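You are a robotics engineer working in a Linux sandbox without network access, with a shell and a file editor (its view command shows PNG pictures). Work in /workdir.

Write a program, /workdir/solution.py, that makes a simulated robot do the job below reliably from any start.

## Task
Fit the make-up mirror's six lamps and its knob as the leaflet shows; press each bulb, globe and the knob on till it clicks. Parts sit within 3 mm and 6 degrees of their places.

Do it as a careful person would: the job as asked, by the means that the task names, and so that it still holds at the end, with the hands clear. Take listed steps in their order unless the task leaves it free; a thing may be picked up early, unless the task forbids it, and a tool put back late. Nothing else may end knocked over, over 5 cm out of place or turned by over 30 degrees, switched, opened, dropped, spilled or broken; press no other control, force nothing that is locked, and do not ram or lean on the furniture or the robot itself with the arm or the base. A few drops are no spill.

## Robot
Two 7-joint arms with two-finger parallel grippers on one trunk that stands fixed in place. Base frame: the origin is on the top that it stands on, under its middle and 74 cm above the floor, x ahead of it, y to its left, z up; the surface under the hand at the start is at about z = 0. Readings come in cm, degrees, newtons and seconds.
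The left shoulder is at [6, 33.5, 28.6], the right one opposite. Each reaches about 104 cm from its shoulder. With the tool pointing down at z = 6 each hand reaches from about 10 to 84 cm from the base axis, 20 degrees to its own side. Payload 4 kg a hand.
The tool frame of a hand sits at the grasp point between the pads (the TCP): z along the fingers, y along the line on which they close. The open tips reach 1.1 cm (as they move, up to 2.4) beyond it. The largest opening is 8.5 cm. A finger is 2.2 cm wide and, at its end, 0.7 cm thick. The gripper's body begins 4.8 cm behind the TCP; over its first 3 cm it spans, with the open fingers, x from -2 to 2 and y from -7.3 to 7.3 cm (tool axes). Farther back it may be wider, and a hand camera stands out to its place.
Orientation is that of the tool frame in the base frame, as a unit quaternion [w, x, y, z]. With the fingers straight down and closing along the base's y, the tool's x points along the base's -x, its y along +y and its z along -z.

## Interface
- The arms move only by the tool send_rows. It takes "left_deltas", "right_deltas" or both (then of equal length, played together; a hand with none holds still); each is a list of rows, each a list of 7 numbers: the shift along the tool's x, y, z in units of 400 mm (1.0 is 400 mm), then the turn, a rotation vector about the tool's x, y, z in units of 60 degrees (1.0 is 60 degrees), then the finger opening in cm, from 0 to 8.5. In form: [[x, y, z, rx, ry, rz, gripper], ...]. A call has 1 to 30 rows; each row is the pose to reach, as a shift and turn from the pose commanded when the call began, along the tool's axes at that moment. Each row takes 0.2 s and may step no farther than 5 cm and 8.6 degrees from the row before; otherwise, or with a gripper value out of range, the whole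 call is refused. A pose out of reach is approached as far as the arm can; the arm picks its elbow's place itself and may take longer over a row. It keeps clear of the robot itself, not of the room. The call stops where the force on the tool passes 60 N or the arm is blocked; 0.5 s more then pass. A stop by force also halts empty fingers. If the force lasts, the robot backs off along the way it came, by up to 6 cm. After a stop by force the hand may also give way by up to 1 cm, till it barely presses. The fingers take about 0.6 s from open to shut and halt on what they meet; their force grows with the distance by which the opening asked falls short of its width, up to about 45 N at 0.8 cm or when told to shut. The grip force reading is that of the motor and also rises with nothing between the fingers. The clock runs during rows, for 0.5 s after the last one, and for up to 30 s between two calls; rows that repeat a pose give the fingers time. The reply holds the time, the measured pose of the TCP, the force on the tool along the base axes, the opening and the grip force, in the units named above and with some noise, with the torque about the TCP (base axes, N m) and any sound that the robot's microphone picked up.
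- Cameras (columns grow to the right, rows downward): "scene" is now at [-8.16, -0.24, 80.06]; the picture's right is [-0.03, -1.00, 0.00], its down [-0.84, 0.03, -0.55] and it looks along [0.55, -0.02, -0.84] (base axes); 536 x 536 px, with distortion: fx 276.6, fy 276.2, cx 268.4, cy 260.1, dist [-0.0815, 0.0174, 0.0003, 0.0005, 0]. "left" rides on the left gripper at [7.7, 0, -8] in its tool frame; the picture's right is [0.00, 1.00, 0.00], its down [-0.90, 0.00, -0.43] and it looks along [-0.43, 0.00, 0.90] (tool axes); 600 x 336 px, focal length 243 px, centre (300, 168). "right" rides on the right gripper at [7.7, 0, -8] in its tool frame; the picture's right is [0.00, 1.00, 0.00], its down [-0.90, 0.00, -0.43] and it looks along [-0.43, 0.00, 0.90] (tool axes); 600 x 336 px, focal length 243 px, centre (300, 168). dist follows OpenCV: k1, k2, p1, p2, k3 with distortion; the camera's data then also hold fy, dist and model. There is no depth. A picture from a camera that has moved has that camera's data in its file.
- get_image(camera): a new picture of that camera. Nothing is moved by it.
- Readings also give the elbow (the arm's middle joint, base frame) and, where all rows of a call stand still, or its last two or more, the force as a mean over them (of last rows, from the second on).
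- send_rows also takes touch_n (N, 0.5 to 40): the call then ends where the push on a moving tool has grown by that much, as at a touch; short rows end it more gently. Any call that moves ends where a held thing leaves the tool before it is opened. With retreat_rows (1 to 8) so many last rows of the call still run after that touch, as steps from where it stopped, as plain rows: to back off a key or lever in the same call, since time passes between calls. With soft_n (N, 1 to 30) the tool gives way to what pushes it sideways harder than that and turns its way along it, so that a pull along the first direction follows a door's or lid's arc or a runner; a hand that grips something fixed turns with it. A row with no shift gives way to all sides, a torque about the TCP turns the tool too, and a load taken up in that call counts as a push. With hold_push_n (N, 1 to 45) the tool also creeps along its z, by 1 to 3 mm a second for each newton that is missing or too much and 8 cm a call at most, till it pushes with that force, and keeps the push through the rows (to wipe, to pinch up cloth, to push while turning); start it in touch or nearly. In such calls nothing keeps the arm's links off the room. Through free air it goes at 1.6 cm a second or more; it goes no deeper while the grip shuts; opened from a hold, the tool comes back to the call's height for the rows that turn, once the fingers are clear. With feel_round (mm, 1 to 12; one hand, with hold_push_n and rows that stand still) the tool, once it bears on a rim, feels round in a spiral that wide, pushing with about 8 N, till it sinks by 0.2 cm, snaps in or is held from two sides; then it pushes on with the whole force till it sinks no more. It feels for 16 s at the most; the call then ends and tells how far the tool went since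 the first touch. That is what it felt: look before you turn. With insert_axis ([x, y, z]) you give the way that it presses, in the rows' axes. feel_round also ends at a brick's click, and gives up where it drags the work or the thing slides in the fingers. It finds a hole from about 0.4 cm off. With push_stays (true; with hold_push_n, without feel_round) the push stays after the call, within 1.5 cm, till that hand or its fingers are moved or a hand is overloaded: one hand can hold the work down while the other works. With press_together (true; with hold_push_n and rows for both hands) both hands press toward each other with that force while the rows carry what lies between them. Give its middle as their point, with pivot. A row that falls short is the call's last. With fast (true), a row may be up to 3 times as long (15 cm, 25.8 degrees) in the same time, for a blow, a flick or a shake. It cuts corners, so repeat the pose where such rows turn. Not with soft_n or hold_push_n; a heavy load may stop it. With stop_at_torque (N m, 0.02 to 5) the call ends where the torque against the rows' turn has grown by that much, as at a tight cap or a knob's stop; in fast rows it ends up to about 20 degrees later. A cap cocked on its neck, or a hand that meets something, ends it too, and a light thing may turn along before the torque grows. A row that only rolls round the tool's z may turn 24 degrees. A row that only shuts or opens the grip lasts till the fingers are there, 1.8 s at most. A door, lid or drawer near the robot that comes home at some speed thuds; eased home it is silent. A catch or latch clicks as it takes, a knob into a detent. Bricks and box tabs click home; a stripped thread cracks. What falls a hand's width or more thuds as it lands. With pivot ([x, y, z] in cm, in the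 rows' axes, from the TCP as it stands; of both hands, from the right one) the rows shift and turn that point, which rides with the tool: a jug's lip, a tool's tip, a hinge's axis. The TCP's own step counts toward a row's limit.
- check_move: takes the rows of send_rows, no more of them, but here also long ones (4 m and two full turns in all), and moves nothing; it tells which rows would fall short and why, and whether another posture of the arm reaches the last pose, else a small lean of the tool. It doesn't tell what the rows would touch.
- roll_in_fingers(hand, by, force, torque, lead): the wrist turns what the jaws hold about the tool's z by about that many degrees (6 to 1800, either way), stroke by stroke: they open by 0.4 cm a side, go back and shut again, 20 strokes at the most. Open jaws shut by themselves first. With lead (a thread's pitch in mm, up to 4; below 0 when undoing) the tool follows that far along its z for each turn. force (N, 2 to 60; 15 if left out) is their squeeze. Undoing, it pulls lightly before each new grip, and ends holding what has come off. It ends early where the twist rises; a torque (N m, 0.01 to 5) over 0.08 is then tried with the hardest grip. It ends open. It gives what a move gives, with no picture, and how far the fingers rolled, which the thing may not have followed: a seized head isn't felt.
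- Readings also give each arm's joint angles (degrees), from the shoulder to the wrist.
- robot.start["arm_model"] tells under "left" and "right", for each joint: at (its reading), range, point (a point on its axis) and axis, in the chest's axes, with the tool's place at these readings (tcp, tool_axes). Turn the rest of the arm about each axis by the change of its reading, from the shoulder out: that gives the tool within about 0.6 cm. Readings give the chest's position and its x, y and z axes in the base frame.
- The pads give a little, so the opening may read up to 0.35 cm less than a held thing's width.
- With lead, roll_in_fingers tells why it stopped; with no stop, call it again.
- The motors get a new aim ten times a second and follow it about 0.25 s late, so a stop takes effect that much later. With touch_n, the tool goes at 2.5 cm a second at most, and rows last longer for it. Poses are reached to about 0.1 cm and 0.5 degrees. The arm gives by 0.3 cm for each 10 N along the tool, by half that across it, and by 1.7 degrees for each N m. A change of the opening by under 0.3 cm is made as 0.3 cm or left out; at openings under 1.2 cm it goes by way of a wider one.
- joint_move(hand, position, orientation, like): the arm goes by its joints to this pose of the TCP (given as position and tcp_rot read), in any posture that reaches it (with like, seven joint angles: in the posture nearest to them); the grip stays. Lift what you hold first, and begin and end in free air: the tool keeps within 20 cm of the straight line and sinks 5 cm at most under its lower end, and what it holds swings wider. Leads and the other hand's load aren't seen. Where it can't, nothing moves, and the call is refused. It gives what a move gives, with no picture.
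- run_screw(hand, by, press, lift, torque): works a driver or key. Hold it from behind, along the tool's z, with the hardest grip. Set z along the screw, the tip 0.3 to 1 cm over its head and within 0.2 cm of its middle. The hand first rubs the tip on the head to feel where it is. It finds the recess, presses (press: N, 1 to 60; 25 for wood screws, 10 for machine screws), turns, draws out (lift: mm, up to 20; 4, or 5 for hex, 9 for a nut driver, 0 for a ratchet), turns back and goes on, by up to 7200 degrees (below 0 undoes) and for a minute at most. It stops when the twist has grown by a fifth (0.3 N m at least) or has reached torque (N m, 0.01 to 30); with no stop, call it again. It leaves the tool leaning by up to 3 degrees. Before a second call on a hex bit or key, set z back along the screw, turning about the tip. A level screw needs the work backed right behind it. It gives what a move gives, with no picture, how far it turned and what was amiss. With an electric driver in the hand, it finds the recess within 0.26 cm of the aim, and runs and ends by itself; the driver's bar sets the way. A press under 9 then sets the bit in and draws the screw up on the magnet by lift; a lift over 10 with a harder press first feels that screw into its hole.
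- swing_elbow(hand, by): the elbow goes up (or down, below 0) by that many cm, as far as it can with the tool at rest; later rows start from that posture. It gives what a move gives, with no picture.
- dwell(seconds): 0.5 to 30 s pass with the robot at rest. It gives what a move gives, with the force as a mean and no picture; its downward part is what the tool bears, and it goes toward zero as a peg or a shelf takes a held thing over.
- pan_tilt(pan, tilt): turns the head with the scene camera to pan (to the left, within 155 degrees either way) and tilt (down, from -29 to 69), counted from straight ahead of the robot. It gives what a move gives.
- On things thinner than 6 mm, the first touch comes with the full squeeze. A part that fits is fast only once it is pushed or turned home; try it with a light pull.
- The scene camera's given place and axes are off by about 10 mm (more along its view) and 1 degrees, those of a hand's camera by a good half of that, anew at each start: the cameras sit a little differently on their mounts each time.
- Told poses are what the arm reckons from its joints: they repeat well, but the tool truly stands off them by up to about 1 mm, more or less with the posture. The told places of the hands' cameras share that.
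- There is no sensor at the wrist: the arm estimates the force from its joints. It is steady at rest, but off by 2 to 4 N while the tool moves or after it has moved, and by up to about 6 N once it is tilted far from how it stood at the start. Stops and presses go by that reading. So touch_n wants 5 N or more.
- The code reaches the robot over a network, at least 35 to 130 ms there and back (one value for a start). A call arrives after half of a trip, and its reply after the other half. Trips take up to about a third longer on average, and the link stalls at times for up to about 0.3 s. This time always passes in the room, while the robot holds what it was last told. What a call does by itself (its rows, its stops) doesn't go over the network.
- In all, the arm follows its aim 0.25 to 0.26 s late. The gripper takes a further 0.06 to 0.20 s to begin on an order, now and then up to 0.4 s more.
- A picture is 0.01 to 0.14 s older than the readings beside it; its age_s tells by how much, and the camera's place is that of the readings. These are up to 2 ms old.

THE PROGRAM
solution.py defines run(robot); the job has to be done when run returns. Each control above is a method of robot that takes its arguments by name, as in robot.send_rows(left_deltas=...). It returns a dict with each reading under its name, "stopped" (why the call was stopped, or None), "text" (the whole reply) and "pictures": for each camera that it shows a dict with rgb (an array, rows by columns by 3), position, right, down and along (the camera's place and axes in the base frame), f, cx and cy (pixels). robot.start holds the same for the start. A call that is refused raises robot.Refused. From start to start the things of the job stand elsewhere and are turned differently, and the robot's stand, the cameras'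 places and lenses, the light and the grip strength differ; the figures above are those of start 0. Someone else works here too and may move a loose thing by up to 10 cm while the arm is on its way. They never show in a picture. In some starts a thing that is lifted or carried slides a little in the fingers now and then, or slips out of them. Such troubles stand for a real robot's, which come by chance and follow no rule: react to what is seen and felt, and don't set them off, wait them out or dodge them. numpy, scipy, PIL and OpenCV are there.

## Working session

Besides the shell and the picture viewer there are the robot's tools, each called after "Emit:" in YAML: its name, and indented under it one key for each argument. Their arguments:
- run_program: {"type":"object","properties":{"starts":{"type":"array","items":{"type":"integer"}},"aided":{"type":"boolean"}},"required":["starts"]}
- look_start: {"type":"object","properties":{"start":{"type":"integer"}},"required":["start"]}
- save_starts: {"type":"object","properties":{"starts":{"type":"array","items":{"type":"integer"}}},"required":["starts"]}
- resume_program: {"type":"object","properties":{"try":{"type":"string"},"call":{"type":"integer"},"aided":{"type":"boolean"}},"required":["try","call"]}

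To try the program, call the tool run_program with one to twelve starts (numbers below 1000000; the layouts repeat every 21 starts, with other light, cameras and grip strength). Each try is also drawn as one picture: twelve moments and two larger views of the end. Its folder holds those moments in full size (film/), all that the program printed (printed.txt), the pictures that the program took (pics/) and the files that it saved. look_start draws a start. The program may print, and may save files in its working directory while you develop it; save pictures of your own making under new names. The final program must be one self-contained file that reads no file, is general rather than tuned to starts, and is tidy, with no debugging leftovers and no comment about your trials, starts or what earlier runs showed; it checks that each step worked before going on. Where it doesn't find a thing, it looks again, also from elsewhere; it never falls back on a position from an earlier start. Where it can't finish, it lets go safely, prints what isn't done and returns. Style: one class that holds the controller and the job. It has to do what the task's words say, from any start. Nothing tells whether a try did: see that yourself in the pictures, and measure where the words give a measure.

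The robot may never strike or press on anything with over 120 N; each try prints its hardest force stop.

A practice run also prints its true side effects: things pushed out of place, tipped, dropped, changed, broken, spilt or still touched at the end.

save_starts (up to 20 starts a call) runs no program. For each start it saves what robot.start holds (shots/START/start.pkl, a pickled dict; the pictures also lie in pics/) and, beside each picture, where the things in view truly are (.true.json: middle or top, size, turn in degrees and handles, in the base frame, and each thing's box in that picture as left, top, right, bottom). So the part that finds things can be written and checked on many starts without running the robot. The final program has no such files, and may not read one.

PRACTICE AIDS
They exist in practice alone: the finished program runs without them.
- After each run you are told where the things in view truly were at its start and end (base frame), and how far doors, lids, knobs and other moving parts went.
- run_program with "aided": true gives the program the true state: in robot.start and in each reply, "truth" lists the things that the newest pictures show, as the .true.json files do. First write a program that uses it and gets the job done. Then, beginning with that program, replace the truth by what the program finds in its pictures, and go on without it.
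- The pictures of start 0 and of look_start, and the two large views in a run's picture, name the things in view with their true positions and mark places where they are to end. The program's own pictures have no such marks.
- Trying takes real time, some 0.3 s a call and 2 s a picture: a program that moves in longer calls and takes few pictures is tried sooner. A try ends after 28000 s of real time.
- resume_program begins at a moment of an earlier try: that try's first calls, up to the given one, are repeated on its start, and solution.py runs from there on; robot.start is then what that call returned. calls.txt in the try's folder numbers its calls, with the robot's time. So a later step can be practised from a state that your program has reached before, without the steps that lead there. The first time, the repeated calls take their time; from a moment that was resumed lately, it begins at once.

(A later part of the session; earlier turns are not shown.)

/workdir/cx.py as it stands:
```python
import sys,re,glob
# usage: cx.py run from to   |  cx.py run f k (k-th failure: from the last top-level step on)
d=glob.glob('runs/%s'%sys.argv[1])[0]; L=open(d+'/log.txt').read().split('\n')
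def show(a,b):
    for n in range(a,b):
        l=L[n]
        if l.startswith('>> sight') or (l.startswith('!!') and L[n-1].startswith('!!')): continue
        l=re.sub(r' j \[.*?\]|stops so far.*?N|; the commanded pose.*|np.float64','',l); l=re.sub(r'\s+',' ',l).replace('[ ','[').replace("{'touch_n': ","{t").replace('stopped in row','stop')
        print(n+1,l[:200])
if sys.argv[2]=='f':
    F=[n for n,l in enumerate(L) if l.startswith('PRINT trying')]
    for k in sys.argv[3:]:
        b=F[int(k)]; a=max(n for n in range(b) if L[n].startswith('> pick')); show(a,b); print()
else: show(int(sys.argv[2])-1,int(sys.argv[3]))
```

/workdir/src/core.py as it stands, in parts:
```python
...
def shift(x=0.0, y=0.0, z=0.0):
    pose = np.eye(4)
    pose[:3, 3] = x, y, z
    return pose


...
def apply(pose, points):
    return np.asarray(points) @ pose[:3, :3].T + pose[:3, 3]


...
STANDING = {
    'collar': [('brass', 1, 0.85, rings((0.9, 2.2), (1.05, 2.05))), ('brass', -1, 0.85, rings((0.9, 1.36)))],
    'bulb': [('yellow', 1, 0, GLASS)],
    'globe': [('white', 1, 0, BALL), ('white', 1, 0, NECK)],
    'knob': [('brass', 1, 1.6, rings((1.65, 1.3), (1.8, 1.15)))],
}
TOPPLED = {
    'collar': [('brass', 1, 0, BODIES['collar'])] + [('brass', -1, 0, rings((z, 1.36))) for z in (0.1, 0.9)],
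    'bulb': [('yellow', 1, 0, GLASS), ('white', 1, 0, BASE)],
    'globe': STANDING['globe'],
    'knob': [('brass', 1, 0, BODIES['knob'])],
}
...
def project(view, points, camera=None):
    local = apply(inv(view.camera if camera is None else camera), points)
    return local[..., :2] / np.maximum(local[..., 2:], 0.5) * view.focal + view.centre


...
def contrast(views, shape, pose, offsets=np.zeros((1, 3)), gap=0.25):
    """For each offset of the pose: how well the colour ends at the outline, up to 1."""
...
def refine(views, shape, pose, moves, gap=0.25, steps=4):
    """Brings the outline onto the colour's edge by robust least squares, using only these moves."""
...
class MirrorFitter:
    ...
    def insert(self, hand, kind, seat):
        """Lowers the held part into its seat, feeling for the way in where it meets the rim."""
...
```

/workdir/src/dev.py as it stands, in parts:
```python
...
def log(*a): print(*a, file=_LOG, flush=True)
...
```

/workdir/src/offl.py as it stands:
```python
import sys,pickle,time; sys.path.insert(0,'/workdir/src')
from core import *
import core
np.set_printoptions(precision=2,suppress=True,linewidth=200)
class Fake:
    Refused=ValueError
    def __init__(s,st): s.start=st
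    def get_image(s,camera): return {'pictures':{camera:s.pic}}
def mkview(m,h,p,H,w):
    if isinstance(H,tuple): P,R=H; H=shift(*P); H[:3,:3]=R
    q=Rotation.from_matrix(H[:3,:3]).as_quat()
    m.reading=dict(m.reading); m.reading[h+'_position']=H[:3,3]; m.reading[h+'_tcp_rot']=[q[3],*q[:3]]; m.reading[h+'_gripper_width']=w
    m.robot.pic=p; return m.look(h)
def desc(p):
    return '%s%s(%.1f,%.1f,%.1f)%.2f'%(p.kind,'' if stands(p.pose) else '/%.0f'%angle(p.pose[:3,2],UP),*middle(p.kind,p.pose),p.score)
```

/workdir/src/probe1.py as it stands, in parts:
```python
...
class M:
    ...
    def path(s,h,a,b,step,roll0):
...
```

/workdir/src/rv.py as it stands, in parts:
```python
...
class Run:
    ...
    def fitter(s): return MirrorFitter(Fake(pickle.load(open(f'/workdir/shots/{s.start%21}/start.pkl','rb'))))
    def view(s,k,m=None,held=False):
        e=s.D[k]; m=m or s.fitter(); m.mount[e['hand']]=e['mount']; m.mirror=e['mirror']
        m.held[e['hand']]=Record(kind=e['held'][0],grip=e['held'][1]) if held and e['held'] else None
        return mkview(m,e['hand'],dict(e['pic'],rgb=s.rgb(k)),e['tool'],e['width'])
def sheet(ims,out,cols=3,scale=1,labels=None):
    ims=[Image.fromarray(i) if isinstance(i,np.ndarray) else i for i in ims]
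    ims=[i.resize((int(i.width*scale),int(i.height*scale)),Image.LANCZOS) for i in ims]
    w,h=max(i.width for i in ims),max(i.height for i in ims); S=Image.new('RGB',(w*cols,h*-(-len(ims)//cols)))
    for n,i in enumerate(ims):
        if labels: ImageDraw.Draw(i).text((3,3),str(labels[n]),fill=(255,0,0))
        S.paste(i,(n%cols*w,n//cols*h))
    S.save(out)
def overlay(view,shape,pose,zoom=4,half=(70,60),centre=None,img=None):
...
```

```bash
cd /workdir && python3 cx.py 024_start107 f 0 1 2 | cut -c1-170
```

```text
438 > pick left bulb/90(55.1,20.5,1.3)0.88 grasp([55.29 18.07 3.11] open 1.8 tilt 0 cost 2.8)
439  #249 374.5 r [44.01 -48.03 23.93] n14 err [0.01 -0.03 -0.07] [0.3 -0. 0.2] F [-1 1 -2] w 0.0 
440  #250 378.5 l [55.3 18.16 12.02] n11 err [0.01 0.09 0.02] [-0.2 -0. -0.1] F [1 0 0] w 1.85 
442  [0. 1. 0. 0. 0. 0.]
443  [0. 0. 0. 0. 0. 30.]]
444  #251 pic 56 left
445  = moved [-0.07 -0. ] turned 2.1 
446  #252 380.9 l [55.25 18.03 12.05] n3 err [0.05 -0.03 0.05] [-0.1 0.1 0.1] F [-3 -1 -2] w 1.85 
447 >> reach_down left bulb/90(55.1,20.5,1.3)0.88 grasp([55.2 18.06 3.11] open 1.8 tilt 0 cost 1.9)
448  #253 384.3 l [55.25 18.06 6.59] n14 err [0.05 -0. 1.4 ] [-0.1 0.1 0.1] F [0 -1 0] w 1.85 {t7} stop 13 (left hand): TOUCH
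449 !! reach_down RuntimeError('something is in the way of the bulb')

524 > pick left bulb/90(60.6,34.7,1.3)0.77 grasp([60.59 32.21 3.54] open 1.8 tilt 0 cost 11.3)
525  #299 452.0 l [60.56 32.24 12. ] n14 err [-0.03 0.03 0. ] [-0. -0.2 -0.1] F [0 -2 2] w 1.89 
527  [0. 1. 0. 0. 0. 0.]
528  [0. 0. 0. 0. 0. 30.]]
529  #300 pic 69 left
530  = moved [-0.1 -0.06] turned 1.4 
531  #301 453.6 l [60.44 32.15 11.96] n3 err [-0.04 -0. -0.04] [-0. -0.2 0.1] F [1 -1 0] w 1.89 
532 >> reach_down left bulb/90(60.6,34.6,1.3)0.77 grasp([60.48 32.15 3.54] open 1.8 tilt 0 cost 10.9)
533  #302 456.9 l [60.47 32.16 5.14] n14 err [-0.01 0.01 -0.05] [-0. -0.2 0.1] F [0 0 0] w 1.89 {t7} 
534 >>> sight left bulb/90(60.6,34.6,1.3)0.77
535  #303 pic 70 left
536  = moved [0.04 0.02] turned 0.0 
537  #304 457.9 l [60.49 32.16 5.17] n1 err [-0.04 -0.01 -0.02] [-0. -0.2 0.1] F [0 0 0] w 1.89 
538  #305 459.5 l [60.56 32.15 3.56] n5 err [0.03 -0.02 0.02] [-0. -0.2 0.1] F [0 -2 1] w 1.89 {t7} 
539 >>> sight left bulb/90(60.6,34.6,1.3)0.77
540  #306 pic 71 left
541  = moved [-0. -0.06] turned 0.0 
542  #307 461.2 l [60.56 32.16 3.54] n2 err [0.03 -0.01 -0. ] [0. 0.2 0.1] F [2 0 0] w 0.44 
543  #308 462.6 l [60.5 32.2 12.74] n3 err [-0.03 0.03 0.1 ] [-0. -0. 0.1] F [-2 0 -1] w 0.44 
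544  = pick True
545 > hand_over left
546  #309 464.7 l [56.64 30.63 13.95] n20 err [8.51 3.13 -2.89] [17.9 -35.5 -86.5] F [0 1 1] w 0.0 stop 8 (left hand): the held thing left the tool
547 !! hand_over RuntimeError('the bulb slipped out of the left hand')

597 > pick left bulb/90(52.2,29.9,1.3)0.70 grasp([50.41 28.26 3.29] open 1.4 tilt 10 cost 8.9)
598  #348 534.5 l [49.73 27.83 12.73] n20 err [0.08 0. -0.01] [0. 0.2 -0.1] F [-3 1 1] w 1.4 
599  #349 535.3 l [50.42 28.24 12.21] n1 err [0.01 -0.02 -0.01] [-0.2 -0.2 0.1] F [0 -2 -1] w 1.4 
601  [0. 1. 0. 0. 0. 0.]
602  [0. 0. 0. 0. 0. 30.]]
603  #350 pic 90 left
604  = moved [-0.01 0.08] turned 1.4 
605  #351 537.0 l [50.42 28.34 12.22] n3 err [0.03 -0.01 -0. ] [0.4 0.3 -0. ] F [0 -1 0] w 1.4 
606 >> reach_down left bulb/90(52.3,30.0,1.3)0.70 grasp([50.39 28.35 3.29] open 1.4 tilt 10 cost 9.7)
607  #352 540.7 l [50.37 28.36 5.15] n15 err [-0.02 0.01 -0.04] [0.1 0.1 -0. ] F [1 -1 2] w 1.4 {t7} 
608 >>> sight left bulb/90(52.3,30.0,1.3)0.70
609  #353 pic 91 left
610  = moved [-0.02 -0.11] turned 0.0 
611  #354 541.7 l [50.38 28.21 5.18] n1 err [0.02 -0.03 -0.01] [0.1 0.1 -0. ] F [2 0 1] w 1.4 
612  #355 544.2 l [50.33 28.3 3.4 ] n6 err [-0.03 0.06 0.11] [0.1 0.1 -0. ] F [-1 0 -1] w 1.4 {t7} 
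613 >>> sight left bulb/90(52.2,29.9,1.3)0.70
614  #356 pic 92 left
615  = moved [-0.04 0.12] turned 0.0 
616  #357 545.8 l [50.33 28.29 3.38] n2 err [-0.03 0.05 0.09] [0.1 0.1 -0. ] F [-1 0 -1] w 0.48 
617  #358 547.1 l [50.34 28.27 12.54] n3 err [-0.02 0.03 0.1 ] [0. 0.1 -0. ] F [0 0 -3] w 0.48 
618  = pick True
619 > hand_over left
620  #359 551.8 l [46.66 26.97 15.75] n20 err [-0.01 0.14 0. ] [-0.2 -0.1 -0.1] F [0 0 -3] w 0.48 
621  #360 555.0 l [43.89 25.84 18.12] n13 err [-0.11 0.03 0.01] [-0.1 -0.1 -0.1] F [-2 1 0] w 0.48 
622  #361 560.4 r [44.21 13.81 27.13] n18 err [0.21 -0.1 0.04] [0. -0.1 -0. ] F [-1 2 -3] w 3.0 
623  #362 562.1 r [44.11 18.47 22.56] n2 err [0.11 -0.03 0.07] [-0.1 -0.1 -0. ] F [-2 1 -2] w 3.0 
624  #363 564.3 r [44.09 21.01 20.06] n8 err [0.09 0.03 0.04] [-0.1 -0.1 -0. ] F [-1 0 -2] w 3.0 {t7} 
625  #364 565.7 r [44.09 20.99 20.06] n2 err [0.09 0.01 0.04] [-0.1 -0.1 -0. ] F [-1 0 -3] w 1.6 
626  #365 567.1 l [43.93 25.85 18.13] n2 err [-0.04 0.03 0.02] [-0.1 -0.1 -0.3] F [-2 1 0] w 1.79 
627  #366 568.1 l [43.97 30.82 23.07] n2 err [0. 0.05 0.01] [0.1 -0.3 -0.1] F [-2 0 1] w 1.79 
628  #367 572.7 l [44.06 43.79 23.75] n20 err [0.07 0.09 -0.02] [0.1 0.3 -0. ] F [-2 -1 0] w 1.79 
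629  #368 574.5 l [44.03 48.07 24.01] n6 err [0.03 0.07 0.01] [-0.1 0.1 0. ] F [-3 -1 -2] w 1.79 
630  #369 575.8 swing_elbow l [44.02 48.06 24.01] F [0 1 -1] w 1.79 {'hand': 'left', 'by': 25} left hand out of reach, approached as far as the arm can: row 1
631 > fit right bulb 0
632 >> insert right bulb 0
633 >>> line_up right bulb 0
634  #370 578.4 r [33.98 7.72 13.92] n10 err [0.01 0.02 0.05] [0.2 -0. -0.1] F [2 -1 -2] w 1.6 
635 >>>> seat_offset right bulb 0
636  #371 pic 93 right HELD bulb tool x [1. -0. -0.] 
637 >>>>> follow_slide right 
638 !! follow_slide RuntimeError('the bulb has shifted in the fingers and is taken anew')
```

```bash
cd /workdir && for s in 102 103 107; do grep -n -B3 "follow_slide RuntimeError" runs/024_start$s/log.txt | grep pic | cut -c1-80; done; python3 cx.py 024_start107 f 3 4 | grep -v "sight\|moved\|pic\|\[0. [01]. 0" | cut -c1-150; python3 cx.py 024_start102 f 2 | grep -v "sight\|moved\|pic\|\[0. [01]. 0" | cut -c1-150;  python3 cx.py 024_start103 f 0 | grep -v "sight\|moved\|pic\|\[0. [01]. 0" | cut -c1-150
```

```text
566-  #324 pic 81 right HELD bulb tool x [ 1. -0.  0.] 
666-  #400 pic 74 right HELD bulb tool x [ 1.   -0.    0.01] 
636-  #371 pic 93 right HELD bulb tool x [ 1. -0. -0.] 
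729-  #431 pic 105 left HELD bulb tool x [ 1. -0.  0.] 
677  #396 624.5 r [38.76 -34. 16.23] n20 err [-0.02 -0.05 -0.06] [0.3 0.4 0.2] F [0 1 -1] w 1.79 
678  #397 627.3 r [38.65 -38.38 11.95] n10 err [-0.04 -0.01 -0.05] [0.1 0.1 0.1] F [0 1 -1] w 1.79 
684  #399 628.8 r [38.9 -38.54 11.98] n3 err [-0.05 0.02 -0.02] [0.1 0.1 -0.2] F [-1 1 -1] w 1.79 
685 >> reach_down right bulb/90(40.3,-36.5,1.3)0.76 grasp([38.95 -38.56 3.11] open 1.8 tilt 0 cost 1.7)
686  #400 632.4 r [38.9 -38.6 5.2] n14 err [-0.05 -0.04 0.01] [0.1 0.1 -0.2] F [0 0 -1] w 1.79 {t7} 
690  #402 633.3 r [38.92 -38.6 5.23] n1 err [-0.04 -0.07 0.04] [0.1 -0.1 -0.2] F [0 0 -1] w 1.79 
691  #403 635.9 r [38.89 -38.41 3.12] n6 err [-0.07 0.12 0.01] [0.1 -0.1 0.3] F [1 0 -1] w 1.79 {t7} 
695  #405 637.4 r [38.9 -38.42 3.13] n2 err [-0.06 0.11 0.02] [0.1 -0.1 0.3] F [1 0 -1] w 1.36 
696 >> roll_bulb right bulb/90(40.4,-36.5,1.3)0.76 1.85
697  #406 638.8 r [38.89 -38.42 3.12] n2 err [-0.07 0.11 0.01] [0.1 -0.1 0.2] F [1 0 -1] w 1.85 
698  #407 639.8 r [38.66 -38.23 3.34] n2 err [0.03 0.07 0.03] [-0. -0.2 0.2] F [2 0 -2] w 1.85 {t7} 
699  #408 641.2 r [38.65 -38.2 3.33] n2 err [0.02 0.1 0.02] [0. -0. 0.2] F [1 -1 -2] w 1.33 
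700  #409 642.7 r [39.3 -38.71 3.33] n4 err [0. 0.05 0.02] [-0.1 0. -0.1] F [0 1 -2] w 1.33 {t12} 
701  #410 643.9 r [39.29 -38.68 3.33] n2 err [-0.01 0.08 0.02] [-0.1 0. -0.1] F [0 1 -2] w 1.89 
702  #411 645.0 r [38.99 -38.52 3.19] n2 err [0.03 0.01 0.08] [0.2 0.1 0.2] F [0 0 -1] w 1.89 {t12} 
703  #412 646.4 r [38.92 -38.47 3.14] n2 err [-0.04 0.06 0.03] [0.1 0.2 0.2] F [1 0 -1] w 1.33 
704 >> roll_bulb right bulb/90(40.4,-36.5,1.3)0.76 1.85
705  #413 647.6 r [38.92 -38.47 3.13] n2 err [-0.04 0.06 0.02] [0.1 0.2 0.2] F [1 0 -1] w 1.85 
706  #414 648.7 r [38.56 -38.17 3.3 ] n2 err [-0.07 0.13 -0.01] [0.2 0.2 0.1] F [1 0 -1] w 1.85 {t7} 
707  #415 650.1 r [38.58 -38.19 3.35] n2 err [-0.05 0.11 0.04] [0.2 0.2 0.1] F [1 0 -1] w 0.44 
708  #416 651.2 r [38.99 -38.4 3.42] n2 err [0.03 0.13 0.31] [0.4 0.1 0.3] F [-1 3 5] w 0.44 {t12} 
709  #417 652.2 r [38.99 -38.42 3.41] n2 err [0.03 0.11 0.3 ] [0.5 0. 0.3] F [-1 1 5] w 0.44 
710  #418 653.6 r [38.93 -38.47 12.57] n3 err [-0.03 0.06 0.06] [0.1 0.2 0.2] F [1 -1 -2] w 0.44 
712 > hand_over right
713  #419 656.1 r [44. -37.8 18.21] n10 err [0. -0.03 -0.02] [0.4 -0.3 -0.2] F [-1 2 -5] w 0.44 
714  #420 661.7 l [44.06 -21.86 26.96] n20 err [0.06 0.17 0.04] [-0.2 0.1 0. ] F [-2 1 0] w 3.0 
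715  #421 662.5 l [44.12 -25.66 27.1 ] n1 err [0.12 0.26 0.01] [0.1 0.1 -0. ] F [0 2 0] w 3.0 
716  #422 663.6 l [44.08 -30.49 22.59] n2 err [0.08 0.02 0.1 ] [-0. 0. -0.3] F [-1 1 -2] w 3.0 
717  #423 666.8 l [44. -33.02 20.04] n8 err [0. -0.03 0.02] [0.1 -0. 0.3] F [0 1 1] w 3.0 {t7} 
718  #424 668.0 l [44.01 -33. 19.99] n2 err [0.01 -0.01 -0.03] [0.3 -0. 0.3] F [0 0 1] w 1.6 
719  #425 669.2 r [43.98 -37.75 18.25] n2 err [-0.02 0.03 0.03] [-0.2 -0. -0.1] F [-1 1 -3] w 1.79 
720  #426 670.2 r [43.95 -42.7 23.13] n2 err [-0.04 0.04 -0.03] [-0.5 -0.1 -0.2] F [-1 2 -3] w 1.79 
721  #427 674.8 r [44.07 -46.66 23.84] n20 err [0.08 0.02 0.05] [-0.1 0.4 0.3] F [0 1 -1] w 1.79 
722  #428 676.6 r [44.1 -47.95 23.98] n6 err [0.1 0.05 -0.02] [0.2 0.3 0.2] F [0 0 -2] w 1.79 
723  #429 678.1 swing_elbow r [44.09 -47.94 23.99] F [0 0 -2] w 1.79 {'hand': 'right', 'by': 25} right hand out of reach, approached as far as the arm
724 > fit left bulb 0
725 >> insert left bulb 0
726 >>> line_up left bulb 0
727  #430 681.7 l [33.88 7.67 13.83] n15 err [-0.09 -0.03 -0.04] [0.1 -0.1 0. ] F [2 0 0] w 1.6 
728 >>>> seat_offset left bulb 0
730 >>>>> follow_slide left 
731 !! follow_slide RuntimeError('the bulb has shifted in the fingers and is taken anew')

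877  #524 841.2 l [48.07 22.54 12.03] n7 err [0.03 0.02 0.03] [-0.2 -0.1 -0.2] F [-1 0 1] w 1.85 
883  #526 842.8 l [47.96 22.44 12.02] n3 err [-0.03 -0.09 0.02] [-0.2 -0.1 0.2] F [-1 0 0] w 1.85 
884 >> reach_down left bulb/90(48.0,25.0,1.3)0.83 grasp([47.99 22.53 3.11] open 1.8 tilt 0 cost 0.0)
885  #527 846.2 l [47.95 22.49 5.19] n14 err [-0.04 -0.04 -0. ] [-0.2 -0.1 0.2] F [1 -2 2] w 1.85 {t7} 
889  #529 847.3 l [48. 22.5 5.26] n1 err [0.03 -0.04 0.07] [-0.2 -0.1 0.2] F [1 -2 2] w 1.85 
890  #530 849.3 l [48. 22.51 3.13] n7 err [0.03 -0.03 0.02] [0.1 -0.1 -0.2] F [-2 0 0] w 1.85 {t7} 
894  #532 850.8 l [48.01 22.51 3.16] n2 err [0.04 -0.03 0.05] [0.1 -0.1 -0.2] F [-2 0 0] w 0.48 
895  #533 852.0 l [47.98 22.5 12.39] n3 err [0.01 -0.04 0.13] [0.1 -0.2 -0.2] F [0 0 -1] w 0.0 stop 3 (left hand): the held thing left the tool

529  #302 460.1 r [44.02 -48. 23.95] n14 err [0.02 0. -0.05] [0.2 -0.1 -0. ] F [0 1 -1] w 0.0 
530  #303 465.8 l [38.15 33.19 16.4 ] n20 err [-0.06 0.06 -0.04] [-0.1 -0.4 -0.1] F [-1 -2 3] w 1.84 
531  #304 469.0 l [28.03 24.87 12.17] n13 err [-0.01 0.01 -0.08] [0. -0.3 0.1] F [1 -2 2] w 1.84 
537  #306 470.4 l [27.91 24.87 12.15] n3 err [-0.02 -0.01 -0.1 ] [0.1 -0.2 -0.2] F [1 -2 2] w 1.84 
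538 >> reach_down left bulb/90(29.2,22.7,0.8)0.75 grasp([27.93 24.88 2.81] open 1.8 tilt 10 cost 10.5)
539  #307 474.2 l [27.93 24.86 4.62] n16 err [0. -0.02 -0.03] [0.2 -0.1 -0.1] F [0 -4 4] w 1.84 {t7} 
543  #309 475.2 l [27.95 24.85 4.65] n1 err [0.03 -0.06 -0. ] [0.1 -0.2 -0.2] F [0 -4 4] w 1.84 
544  #310 477.1 l [27.87 24.94 2.83] n6 err [-0.05 0.03 0.02] [-0.2 -0.1 0.2] F [3 -2 4] w 1.84 {t7} 
548  #312 478.6 l [27.88 24.95 2.82] n2 err [-0.04 0.04 0.01] [-0.2 -0.1 0.2] F [3 -1 4] w 0.44 
549  #313 479.8 l [27.92 24.92 12.49] n3 err [0. 0.01 0.07] [-0.4 -0.2 0.2] F [1 -2 1] w 0.44 
551 > hand_over left
552  #314 483.0 l [44.02 25.87 18. ] n13 err [0.02 0.09 -0.07] [-0. -0. 0.2] F [2 -4 3] w 0.44 
553  #315 487.8 r [44.03 13.9 26.99] n18 err [0.03 0.04 -0.1 ] [-0.1 0.2 0.1] F [2 2 -3] w 3.0 
554  #316 488.8 r [44.04 18.54 22.4 ] n2 err [0.04 0.09 -0.09] [0. 0.1 0.1] F [0 3 -2] w 3.0 
555  #317 490.7 r [43.99 20.93 19.96] n7 err [-0.01 0. -0.06] [0. 0.1 0.1] F [2 4 -2] w 3.0 {t7} 
556  #318 492.1 r [44.01 20.9 20. ] n2 err [0.01 -0.03 -0.02] [0. 0.1 0. ] F [2 4 -1] w 1.6 
557  #319 493.3 l [44.06 25.88 18.01] n2 err [0.05 0.07 -0.04] [0.1 0. 0. ] F [2 -2 3] w 1.81 
558  #320 494.5 l [43.96 30.83 22.96] n2 err [-0.04 0.07 -0.04] [0.1 -0.1 0.1] F [4 -4 5] w 1.81 
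559  #321 499.0 l [44.05 43.7 23.67] n20 err [0.05 0. -0.08] [-0.2 0.2 -0.2] F [2 -3 2] w 1.81 
560  #322 500.9 l [43.98 48.01 23.89] n6 err [-0.02 0.01 -0.11] [-0.3 0.3 -0.2] F [1 -1 2] w 1.81 
561 > fit right bulb 0
562 >> insert right bulb 0
563 >>> line_up right bulb 0
564  #323 503.5 r [34. 7.59 13.84] n10 err [-0.01 -0.08 -0.03] [0.1 -0.2 -0. ] F [0 1 -1] w 1.56 
565 >>>> seat_offset right bulb 0
567 >>>>> follow_slide right 
568 !! follow_slide RuntimeError('the bulb has shifted in the fingers and is taken anew')

630  #379 627.4 l [39.7 22.09 16.02] n20 err [-0. 0.02 0.02] [0.1 0.1 0.2] F [-1 1 1] w 1.84 
631  #380 629.8 l [40.13 26.17 11.99] n9 err [-0.01 0. -0.01] [-0.2 0.1 0.3] F [0 0 0] w 1.84 
637  #382 631.5 l [40.04 26.4 12. ] n3 err [-0.02 -0.02 0. ] [-0.3 0. -0. ] F [1 0 0] w 1.84 
638 >> reach_down left bulb/90(41.3,24.3,1.3)0.81 grasp([40.06 26.42 3.11] open 1.8 tilt 0 cost 1.2)
639  #383 634.9 l [40. 26.45 5.18] n14 err [-0.06 0.03 -0.01] [-0.1 0.2 -0. ] F [1 0 0] w 1.84 {t7} 
643  #385 635.9 l [40.03 26.43 5.22] n1 err [-0.06 0.07 0.03] [-0.2 0.1 -0. ] F [1 0 0] w 1.84 
644  #386 637.8 l [40.06 26.37 3.06] n6 err [-0.03 0.01 -0.05] [-0.1 0.2 -0. ] F [1 0 0] w 1.84 {t7} 
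648  #388 639.4 l [40.07 26.36 3.08] n2 err [-0.02 -0. -0.03] [-0.1 0.2 -0. ] F [1 0 0] w 0.44 
649  #389 640.7 l [40. 26.37 12.18] n3 err [-0.09 0.01 -0. ] [0.3 -0. 0.1] F [0 0 -2] w 0.44 
651 > hand_over left
652  #390 643.1 l [44.03 25.52 17.93] n9 err [0.03 -0.02 0.03] [0. -0.3 0. ] F [-2 -1 1] w 0.44 
653  #391 647.6 r [44.05 13.87 27.05] n18 err [0.05 0.03 -0.04] [-0.2 0.3 -0. ] F [0 1 1] w 2.99 
654  #392 648.6 r [43.99 18.46 22.51] n2 err [-0.01 0.03 0.02] [-0.1 0.2 0.2] F [0 1 -1] w 2.99 
655  #393 650.7 r [43.92 20.95 19.97] n7 err [-0.08 0.04 -0.05] [-0.1 0.2 0.1] F [-1 0 1] w 2.99 {t7} 
656  #394 652.1 r [44.01 20.84 20.05] n2 err [0.01 -0.07 0.03] [-0.1 -0.3 0.1] F [-1 -1 1] w 1.56 
657  #395 653.4 l [44.1 25.54 17.87] n2 err [0.09 0. -0.04] [0.1 -0.1 -0. ] F [-2 -1 1] w 1.8 
658  #396 654.6 l [44.05 30.52 22.82] n2 err [0.05 0.04 -0.04] [0.1 -0.1 -0. ] F [0 -3 1] w 1.8 
659  #397 659.4 l [44.07 43.63 23.71] n20 err [0.07 0.01 -0. ] [0.1 0.1 0.1] F [0 -1 -2] w 1.8 
660  #398 661.2 l [44.08 47.92 23.96] n6 err [0.08 -0.08 -0.04] [0.1 0.2 -0.2] F [0 0 0] w 1.8 
661 > fit right bulb 0
662 >> insert right bulb 0
663 >>> line_up right bulb 0
664  #399 663.9 r [33.8 7.49 13.83] n10 err [-0.04 -0.07 -0.04] [0.1 -0.3 -0.3] F [-1 -1 0] w 1.56 
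665 >>>> seat_offset right bulb 0
667 >>>>> follow_slide right 
668 !! follow_slide RuntimeError('the bulb has shifted in the fingers and is taken anew')
```

```bash
cd /workdir && cat > /tmp/k8.py <<'EOF'
import sys,re; sys.path.insert(0,'/workdir/src')
from rv import *
ims=[];lab=[]
for d in sorted(glob.glob('runs/024_start*')):
    r=Run(os.path.basename(d)); m=r.fitter(); L=open(d+'/log.txt').read().split('\n'); ho=False
    for n,l in enumerate(L):
        if l.startswith('> hand_over'): ho=True
        if l.startswith('> pick'): ho=False
        if ho and 'HELD bulb' in l:
            ho=False; k=int(l.split()[2]); e=r.D[k]; v=r.view(k,m); pose=e['tool']@e['held'][1]; way=e['tool'][:3,2]
            off=np.outer(np.arange(-1.5,.7,.1),way); shape=STANDING['bulb']
            best=off[np.argmax(contrast([v],shape,pose,off,.15)-.05*norm(off,axis=1))]
            seen,sc=refine([v],shape,shift(*best)@pose,np.r_[way,0,0,0][None],.15)
            ims.append(overlay(v,TOPPLED['bulb'],pose,2,(40,50),project(v,apply(pose,[0,0,2]))))
            lab.append('%s:%d w%.2f\nsl %.2f sc %.2f%s'%(d[-3:],k,e['width'],(seen-pose)[:3,3]@way,sc,' X' if '!!' in L[n+2] else ''))
sheet(ims,'/workdir/v/s.png',10,1,lab)
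EOF
python3 /tmp/k8.py
```

```text
(no output)
```

View /workdir/v/s.png

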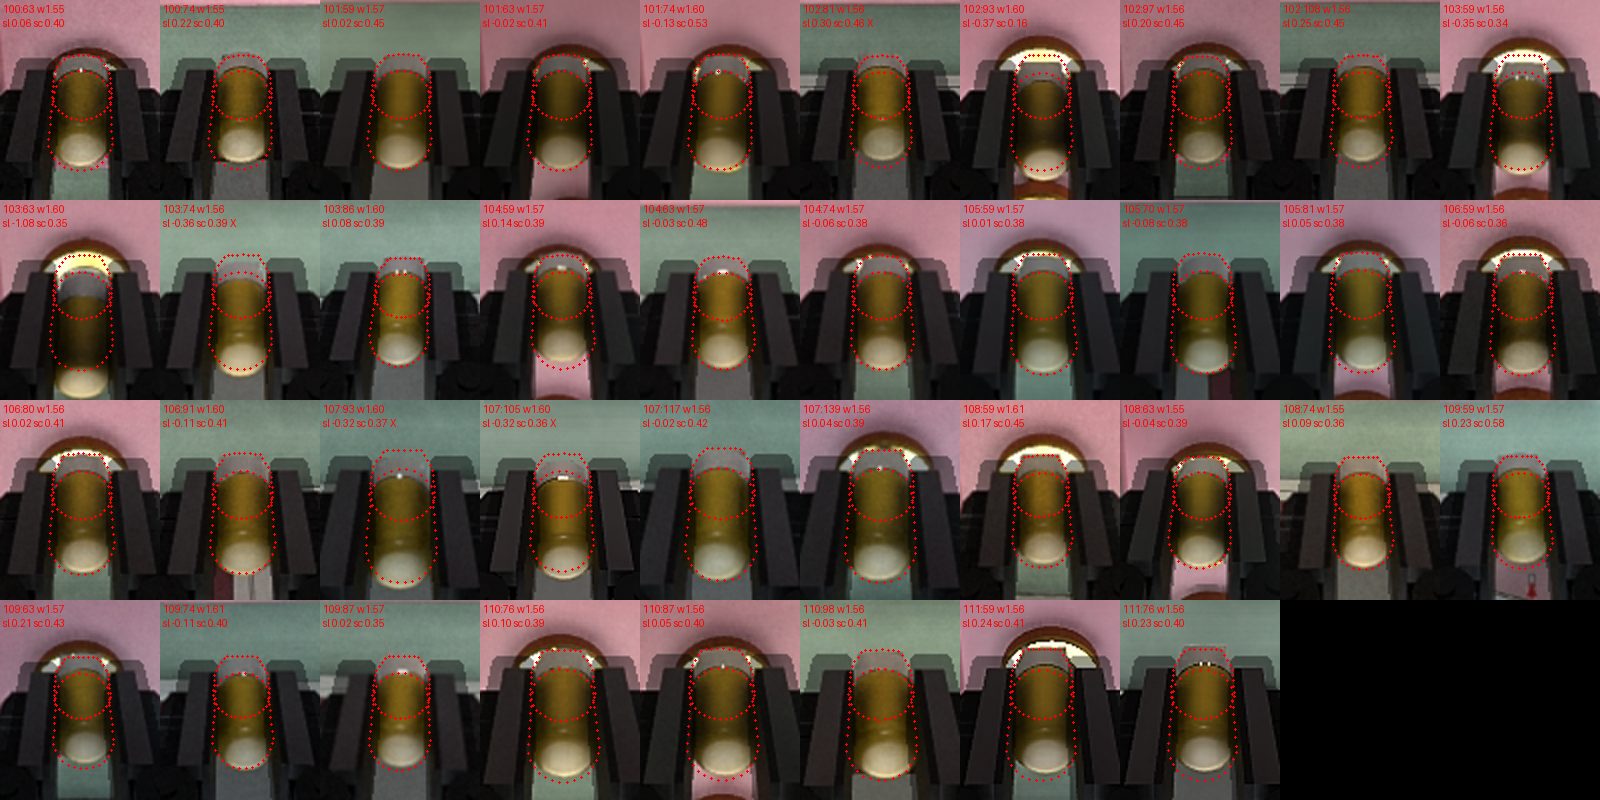

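```bash
cd /workdir && for x in "103 63" "102 93"; do set -- $x; n=$(grep -n " pic $2 " runs/024_start$1/log.txt | cut -d: -f1); python3 cx.py 024_start$1 $((n-36)) $((n+22)) | grep -v "sight\|moved\|pic\|\[0. [01]. 0" | cut -c1-150; echo; done
```

```text
514  #294 473.6 l [39.88 20.85 3.09] n2 err [0.02 -0.01 -0.02] [0.1 -0.1 0.3] F [1 1 0] w 1.36 
515 >> roll_bulb left bulb/90(42.0,22.0,1.3)0.81 1.85
516  #295 474.8 l [39.88 20.85 3.08] n2 err [0.02 -0.01 -0.03] [0.1 -0.1 0.3] F [0 1 0] w 1.84 
517  #296 475.8 l [39.72 21.17 3.27] n2 err [0.05 -0.05 -0.04] [0. -0.2 0.2] F [-1 -1 0] w 1.84 {t7} 
518  #297 477.1 l [39.69 21.17 3.25] n2 err [0.02 -0.05 -0.06] [-0.1 -0.1 0.2] F [-1 -1 -1] w 1.33 
519  #298 478.5 l [40.03 20.49 3.26] n4 err [-0.02 -0.01 -0.05] [-0. -0.2 0.2] F [0 2 -2] w 1.33 {t12} 
520  #299 479.9 l [40.08 20.49 3.25] n2 err [0.03 -0.01 -0.06] [-0. -0.3 0.2] F [-1 2 -2] w 1.89 
521  #300 480.9 l [39.89 20.77 3.09] n2 err [0.03 -0.09 -0.02] [0.1 0. 0.1] F [1 0 -2] w 1.89 {t12} 
522  #301 482.2 l [39.91 20.89 3.06] n2 err [0.05 0.03 -0.05] [0.1 0.1 0.1] F [1 -1 -1] w 1.33 
523 >> roll_bulb left bulb/90(42.0,22.0,1.3)0.81 1.85
524  #302 483.4 l [39.91 20.89 3.06] n2 err [0.05 0.03 -0.05] [0.1 0.1 0.1] F [1 -1 -1] w 1.8 
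525  #303 484.5 l [39.69 21.2 3.28] n2 err [0.02 -0.02 -0.03] [-0.1 -0.3 0. ] F [-1 -2 -1] w 1.8 {t7} 
526  #304 485.9 l [39.66 21.2 3.27] n2 err [-0.01 -0.02 -0.04] [-0.1 -0.2 -0. ] F [0 -1 0] w 0.48 
527  #305 486.9 l [39.87 20.77 3.3 ] n2 err [0.01 -0.09 0.19] [0.1 -0.4 0.1] F [-3 2 6] w 0.48 {t12} 
528  #306 487.9 l [39.88 20.77 3.31] n2 err [0.02 -0.09 0.2 ] [-0. -0.5 0.1] F [-2 3 6] w 0.48 
529  #307 489.3 l [39.86 20.84 12.43] n3 err [0. -0.02 0.02] [-0.1 -0.1 0.1] F [0 0 -2] w 0.48 
531 > hand_over left
532  #308 494.0 l [42.24 23.69 15.71] n20 err [-0.02 0.02 0.01] [0.1 -0. 0.2] F [-1 -2 0] w 0.48 
533  #309 497.3 l [43.94 25.67 17.95] n13 err [-0.06 -0.04 -0.11] [-0.1 0.1 0.1] F [-1 -1 1] w 0.48 
534  #310 501.9 r [43.92 13.9 27.12] n18 err [-0.08 0.06 0.03] [0. 0.1 0. ] F [0 0 0] w 2.99 
535  #311 503.0 r [43.93 18.47 22.47] n2 err [-0.07 0.04 -0.02] [0. 0.1 0.1] F [1 2 1] w 2.99 
536  #312 505.0 r [43.96 20.96 19.96] n7 err [-0.04 0.05 -0.06] [0. 0.1 0.1] F [0 1 2] w 2.99 {t7} 
537  #313 506.5 r [44.05 20.8 19.99] n2 err [0.05 -0.11 -0.03] [-0.2 0. -0.1] F [-2 0 2] w 1.6 
538  #314 507.9 l [44.04 25.74 18.03] n2 err [0.06 0.04 -0. ] [0.1 0. 0. ] F [-1 -1 2] w 1.8 
539  #315 508.9 l [43.93 30.73 22.94] n2 err [-0.05 0.08 -0.04] [0.2 -0.2 0.1] F [1 -2 -1] w 1.8 
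540  #316 513.7 l [44.03 43.63 23.73] n20 err [0.04 -0.04 -0.01] [0. -0. 0.1] F [0 0 -2] w 1.8 
541  #317 515.5 l [43.98 48.07 24. ] n6 err [-0.02 0.07 0. ] [0. -0.2 -0.2] F [-1 0 0] w 1.8 
542 > fit right bulb 2
543 >> insert right bulb 2
544 >>> line_up right bulb 2
545  #318 517.8 r [42.87 7.62 13.94] n8 err [0.03 0.02 0.07] [0. -0.1 -0.1] F [-1 1 1] w 1.6 
546 >>>> seat_offset right bulb 2
548 >>>>> follow_slide right 
549  = seat_offset [0.15 0.04 0. ]
550  = line_up [46.99 7.66 4.3 ]
551  #320 519.0 r [46.96 7.58 13.8 ] n2 err [-0.03 -0.08 -0.07] [-0. 0.1 -0.1] F [-2 0 0] w 1.6 
552  #321 521.3 r [47.03 7.68 9.89] n8 err [0.04 0.02 -0.03] [-0. 0. -0.1] F [0 1 0] w 1.6 {t7} 
553  #322 524.0 r [47.03 7.66 9.08] n11 err [0.04 -0. 0.76] [-0.1 -0. 0. ] F [0 1 0] w 1.6 {t7} stop 10 (right hand): TOUCH
554  #323 526.0 r [47.04 7.66 9.08] n6 err [0.05 -0. 0.76] [0. -0.1 0. ] F [0 1 0] w 1.6 {t12} stop 6 (right hand): TOUCH
555  #324 527.0 r [47.03 7.63 9.93] n2 err [0.04 -0.03 0.01] [-0. -0.1 0.1] F [-1 0 -1] w 1.6 
556  #325 529.5 r [46.99 7.61 9.12] n11 err [-0. -0.05 0.8 ] [-0.1 -0.1 0.2] F [-1 0 1] w 1.6 {t7} stop 9 (right hand): TOUCH
557  #326 531.5 r [46.99 7.62 9.12] n6 err [-0. -0.04 0.8 ] [-0.1 -0.1 0.2] F [0 0 1] w 1.6 {t12} stop 6 (right hand): TOUCH
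558  #327 532.7 r [46.99 7.69 9.93] n3 err [-0. 0.03 0.01] [-0.1 -0.2 -0.1] F [-2 1 -3] w 1.6 
559  #328 535.2 r [47.01 7.65 9.09] n11 err [0.02 -0.01 0.77] [-0.2 -0.1 -0.1] F [-2 1 0] w 1.6 {t7} stop 10 (right hand): TOUCH
560  #329 537.3 r [47.02 7.65 9.08] n6 err [0.03 -0.01 0.76] [-0.1 0.1 0. ] F [-2 1 -1] w 1.6 {t12} stop 6 (right hand): TOUCH
561  #330 538.7 r [46.95 7.6 9.94] n4 err [-0.04 -0.06 0.02] [0.1 -0. 0.1] F [-2 0 -1] w 1.6 
562  #331 541.3 r [46.97 7.71 9.07] n11 err [-0.02 0.05 0.75] [0.1 0.1 0.3] F [-1 -2 2] w 1.6 {t7} stop 9 (right hand): TOUCH
563  #332 543.3 r [46.98 7.72 9.07] n6 err [-0.01 0.06 0.75] [0.1 0.1 0.3] F [-1 -1 2] w 1.6 {t12} stop 6 (right hand): TOUCH
564  #333 544.9 r [47.06 7.7 9.97] n5 err [0.07 0.04 0.05] [-0.1 -0. -0.1] F [-1 -1 0] w 1.6 
565  #334 547.4 r [46.99 7.66 9.09] n11 err [-0. -0. 0.77] [-0.1 0.1 -0.3] F [-2 -1 1] w 1.6 {t7} stop 9 (right hand): TOUCH
566  #335 549.5 r [46.99 7.67 9.09] n6 err [-0. 0.01 0.77] [-0.1 0.1 0.2] F [-2 -1 1] w 1.6 {t12} stop 6 (right hand): TOUCH
567  #336 550.8 r [46.93 7.52 9.89] n3 err [-0.06 -0.02 -0.03] [0.1 0.2 0.3] F [-1 0 0] w 1.6 
568  #337 553.3 r [47.01 7.58 9.09] n11 err [0.02 0.04 0.77] [0.1 0.1 -0.1] F [-1 -1 1] w 1.6 {t7} stop 9 (right hand): TOUCH
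569  #338 555.4 r [46.99 7.6 9.09] n6 err [-0. 0.06 0.77] [0.1 0.1 -0.1] F [-2 -1 1] w 1.6 {t12} stop 6 (right hand): TOUCH

614 >> reach_down right bulb/90(42.2,-37.3,1.3)0.79 grasp([42.13 -39.74 3.11] open 1.8 tilt 0 cost 0.5)
615  #352 555.7 r [42.04 -39.73 5.2 ] n14 err [-0.09 0.01 0.01] [0.3 0.2 -0.3] F [1 1 2] w 1.84 {t7} 
619  #354 556.6 r [42.08 -39.71 5.24] n1 err [-0.05 0.03 0.05] [0.2 0.1 -0.3] F [1 1 2] w 1.84 
620  #355 558.5 r [42.1 -39.76 3.09] n6 err [-0.03 -0.02 -0.02] [-0.2 0. 0. ] F [2 1 1] w 1.84 {t7} 
624  #357 559.8 r [42.11 -39.76 3.12] n2 err [-0.02 -0.02 0.01] [-0.1 -0.1 0.2] F [2 1 1] w 1.37 
625 >> roll_bulb right bulb/90(42.2,-37.3,1.3)0.79 1.85
626  #358 561.0 r [42.1 -39.76 3.11] n2 err [-0.03 -0.02 -0. ] [-0.2 0. 0.2] F [2 1 1] w 1.88 
627  #359 562.1 r [41.67 -39.72 3.36] n2 err [-0.05 0.01 0.05] [-0.1 0.1 0.2] F [0 0 -2] w 1.88 {t7} 
628  #360 563.5 r [41.67 -39.71 3.36] n2 err [-0.05 0.02 0.05] [-0.1 0.2 0.2] F [0 0 -1] w 0.47 
629  #361 564.9 r [42.05 -39.64 3.42] n2 err [-0.08 0.1 0.31] [0. -4.3 0.3] F [0 0 0] w 0.47 {t12} stop 2 (right hand): TOUCH
630  #362 565.9 r [42.05 -39.64 3.42] n2 err [0.11 0.09 0.21] [0.3 8.9 0.3] F [0 1 0] w 0.47 
631  #363 567.2 r [43.43 -39.72 12.55] n3 err [1.49 0.01 0.08] [0.3 8.9 0.3] F [0 1 -1] w 0.47 
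632  #364 568.2 r [41.92 -39.68 12.42] n2 err [-0.02 0.05 -0.05] [0.1 0.1 -0.2] F [0 0 -1] w 0.47 
634 > hand_over right
635  #365 570.4 r [44. -37.84 18.18] n8 err [0. -0. -0.04] [0. -0.5 0.3] F [2 4 -3] w 0.47 
636  #366 575.9 l [44. -21.99 27.07] n20 err [-0. 0.08 0.14] [-0.1 -0.2 0. ] F [2 -4 3] w 3.0 
637  #367 576.7 l [43.99 -25.89 27.24] n1 err [-0.01 0.07 0.15] [0.2 0. -0.3] F [2 -3 5] w 3.0 
638  #368 577.7 l [44.05 -30.5 22.57] n2 err [0.05 0.06 0.08] [-0.3 -0.4 0.2] F [3 -1 4] w 3.0 
639  #369 579.9 l [43.96 -32.96 20.03] n8 err [-0.04 0.08 0.01] [-0.2 0.1 0.1] F [1 -3 2] w 3.0 {t7} 
640  #370 581.3 l [44.05 -32.94 20.15] n2 err [0.05 0.1 0.13] [-0.2 0.1 0.2] F [3 -2 6] w 1.6 
641  #371 582.7 r [44.01 -37.81 18.21] n2 err [0.01 0.03 0. ] [-0.1 0.2 0.2] F [2 4 -2] w 1.81 
642  #372 584.5 r [44.09 -42.7 23.16] n2 err [0.1 0.09 0. ] [0.1 -0. 0. ] F [2 4 -3] w 1.81 
643  #373 589.1 r [44.01 -46.67 23.78] n20 err [0. 0.02 -0.01] [0.1 -0.1 0.1] F [0 1 -1] w 1.81 
644  #374 590.9 r [44.07 -47.95 23.98] n6 err [0.07 0.05 -0.02] [0.2 0.1 0.2] F [-1 1 0] w 1.81 
645 > fit left bulb 4
646 >> insert left bulb 4
647 >>> line_up left bulb 4
648  #375 594.8 l [51.98 7.53 13.88] n13 err [-0.03 -0.11 0.01] [-0.2 0.2 0.1] F [1 -2 2] w 1.6 
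649 >>>> seat_offset left bulb 4
651 >>>>> follow_slide left 
652  = seat_offset [0.01 0.01 0. ]
653  = line_up [56.03 7.64 4.3 ]
654  #377 596.2 l [56.04 7.56 13.76] n2 err [0.01 -0.08 -0.11] [-0.1 -0.1 0.1] F [1 -2 3] w 1.6 
655  #378 598.6 l [55.97 7.61 9.86] n8 err [-0.06 -0.03 -0.06] [-0.1 -0.2 0.1] F [0 -3 2] w 1.6 {t7} 
656  #379 601.4 l [56.04 7.64 8.49] n11 err [0.01 0. 0.17] [-0.1 -0.3 0.1] F [1 -2 5] w 1.6 {t7} 
657  #380 602.6 l [55.99 7.63 8.3 ] n2 err [-0.04 -0.01 -0.02] [-0.1 0.1 0.1] F [1 -3 2] w 2.93 
658 >> touch_top left bulb [56.07 7.63 4.22] 0
659  #381 604.0 l [56.08 7.59 12.38] n4 err [0.01 -0.04 0. ] [-0.1 0.1 0.1] F [0 -2 2] w 2.93 
660  #382 605.2 l [56.08 7.59 12.36] n2 err [0.01 -0.03 -0.02] [-0.1 0.1 0.1] F [0 -2 2] w 0.0 
661  #383 606.4 l [56.05 7.58 11.13] n3 err [-0.02 -0.05 -0.05] [-0.1 0.1 0.1] F [0 -2 3] w 0.0 {t6} 
662  #384 608.3 l [56.08 7.58 10.75] n9 err [0.01 -0.05 0.87] [-0.1 0.1 0.1] F [1 -2 4] w 0.0 {t5} stop 7 (left hand): TOUCH
663  = touch_top 0.17
664 >> press left 47
665  #385 609.3 l [56.08 7.61 10.74] n2 err [0.1 -0.07 0.44] [-0.3 -0.1 0.1] F [0 -3 7] w 0.0 
666  #386 610.3 l [56.11 7.58 10.72] n2 err [0.23 -0.11 0.87] [-0.2 -0.3 0.1] F [1 -2 15] w 0.0 
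667  #387 611.2 l [56.07 7.56 10.71] n2 err [0.31 -0.18 1.31] [-0.3 -0.6 0.1] F [2 -2 20] w 0.0 
668  #388 612.2 l [56.04 7.59 10.61] n2 err [0.36 -0.21 1.66] [-0.6 -0.7 0.1] F [-1 -2 27] w 0.0 heard: snap
669  #389 613.2 l [56.01 7.54 12.69] n1 err [-0.07 -0.04 -0.06] [-0. 0. -0.] F [2 -1 3] w 0.0 
670  #390 614.0 l [56.02 7.55 12.72] n1 err [-0.04 -0.02 -0.01] [0. -0. 0.] F [2 -1 2] w 0.0 
672  #391 617.8 l [60.98 33.81 12.01] n13 err [-0.02 0.01 0.01] [-0.2 0. -0.1] F [2 -3 1] w 1.88 
```

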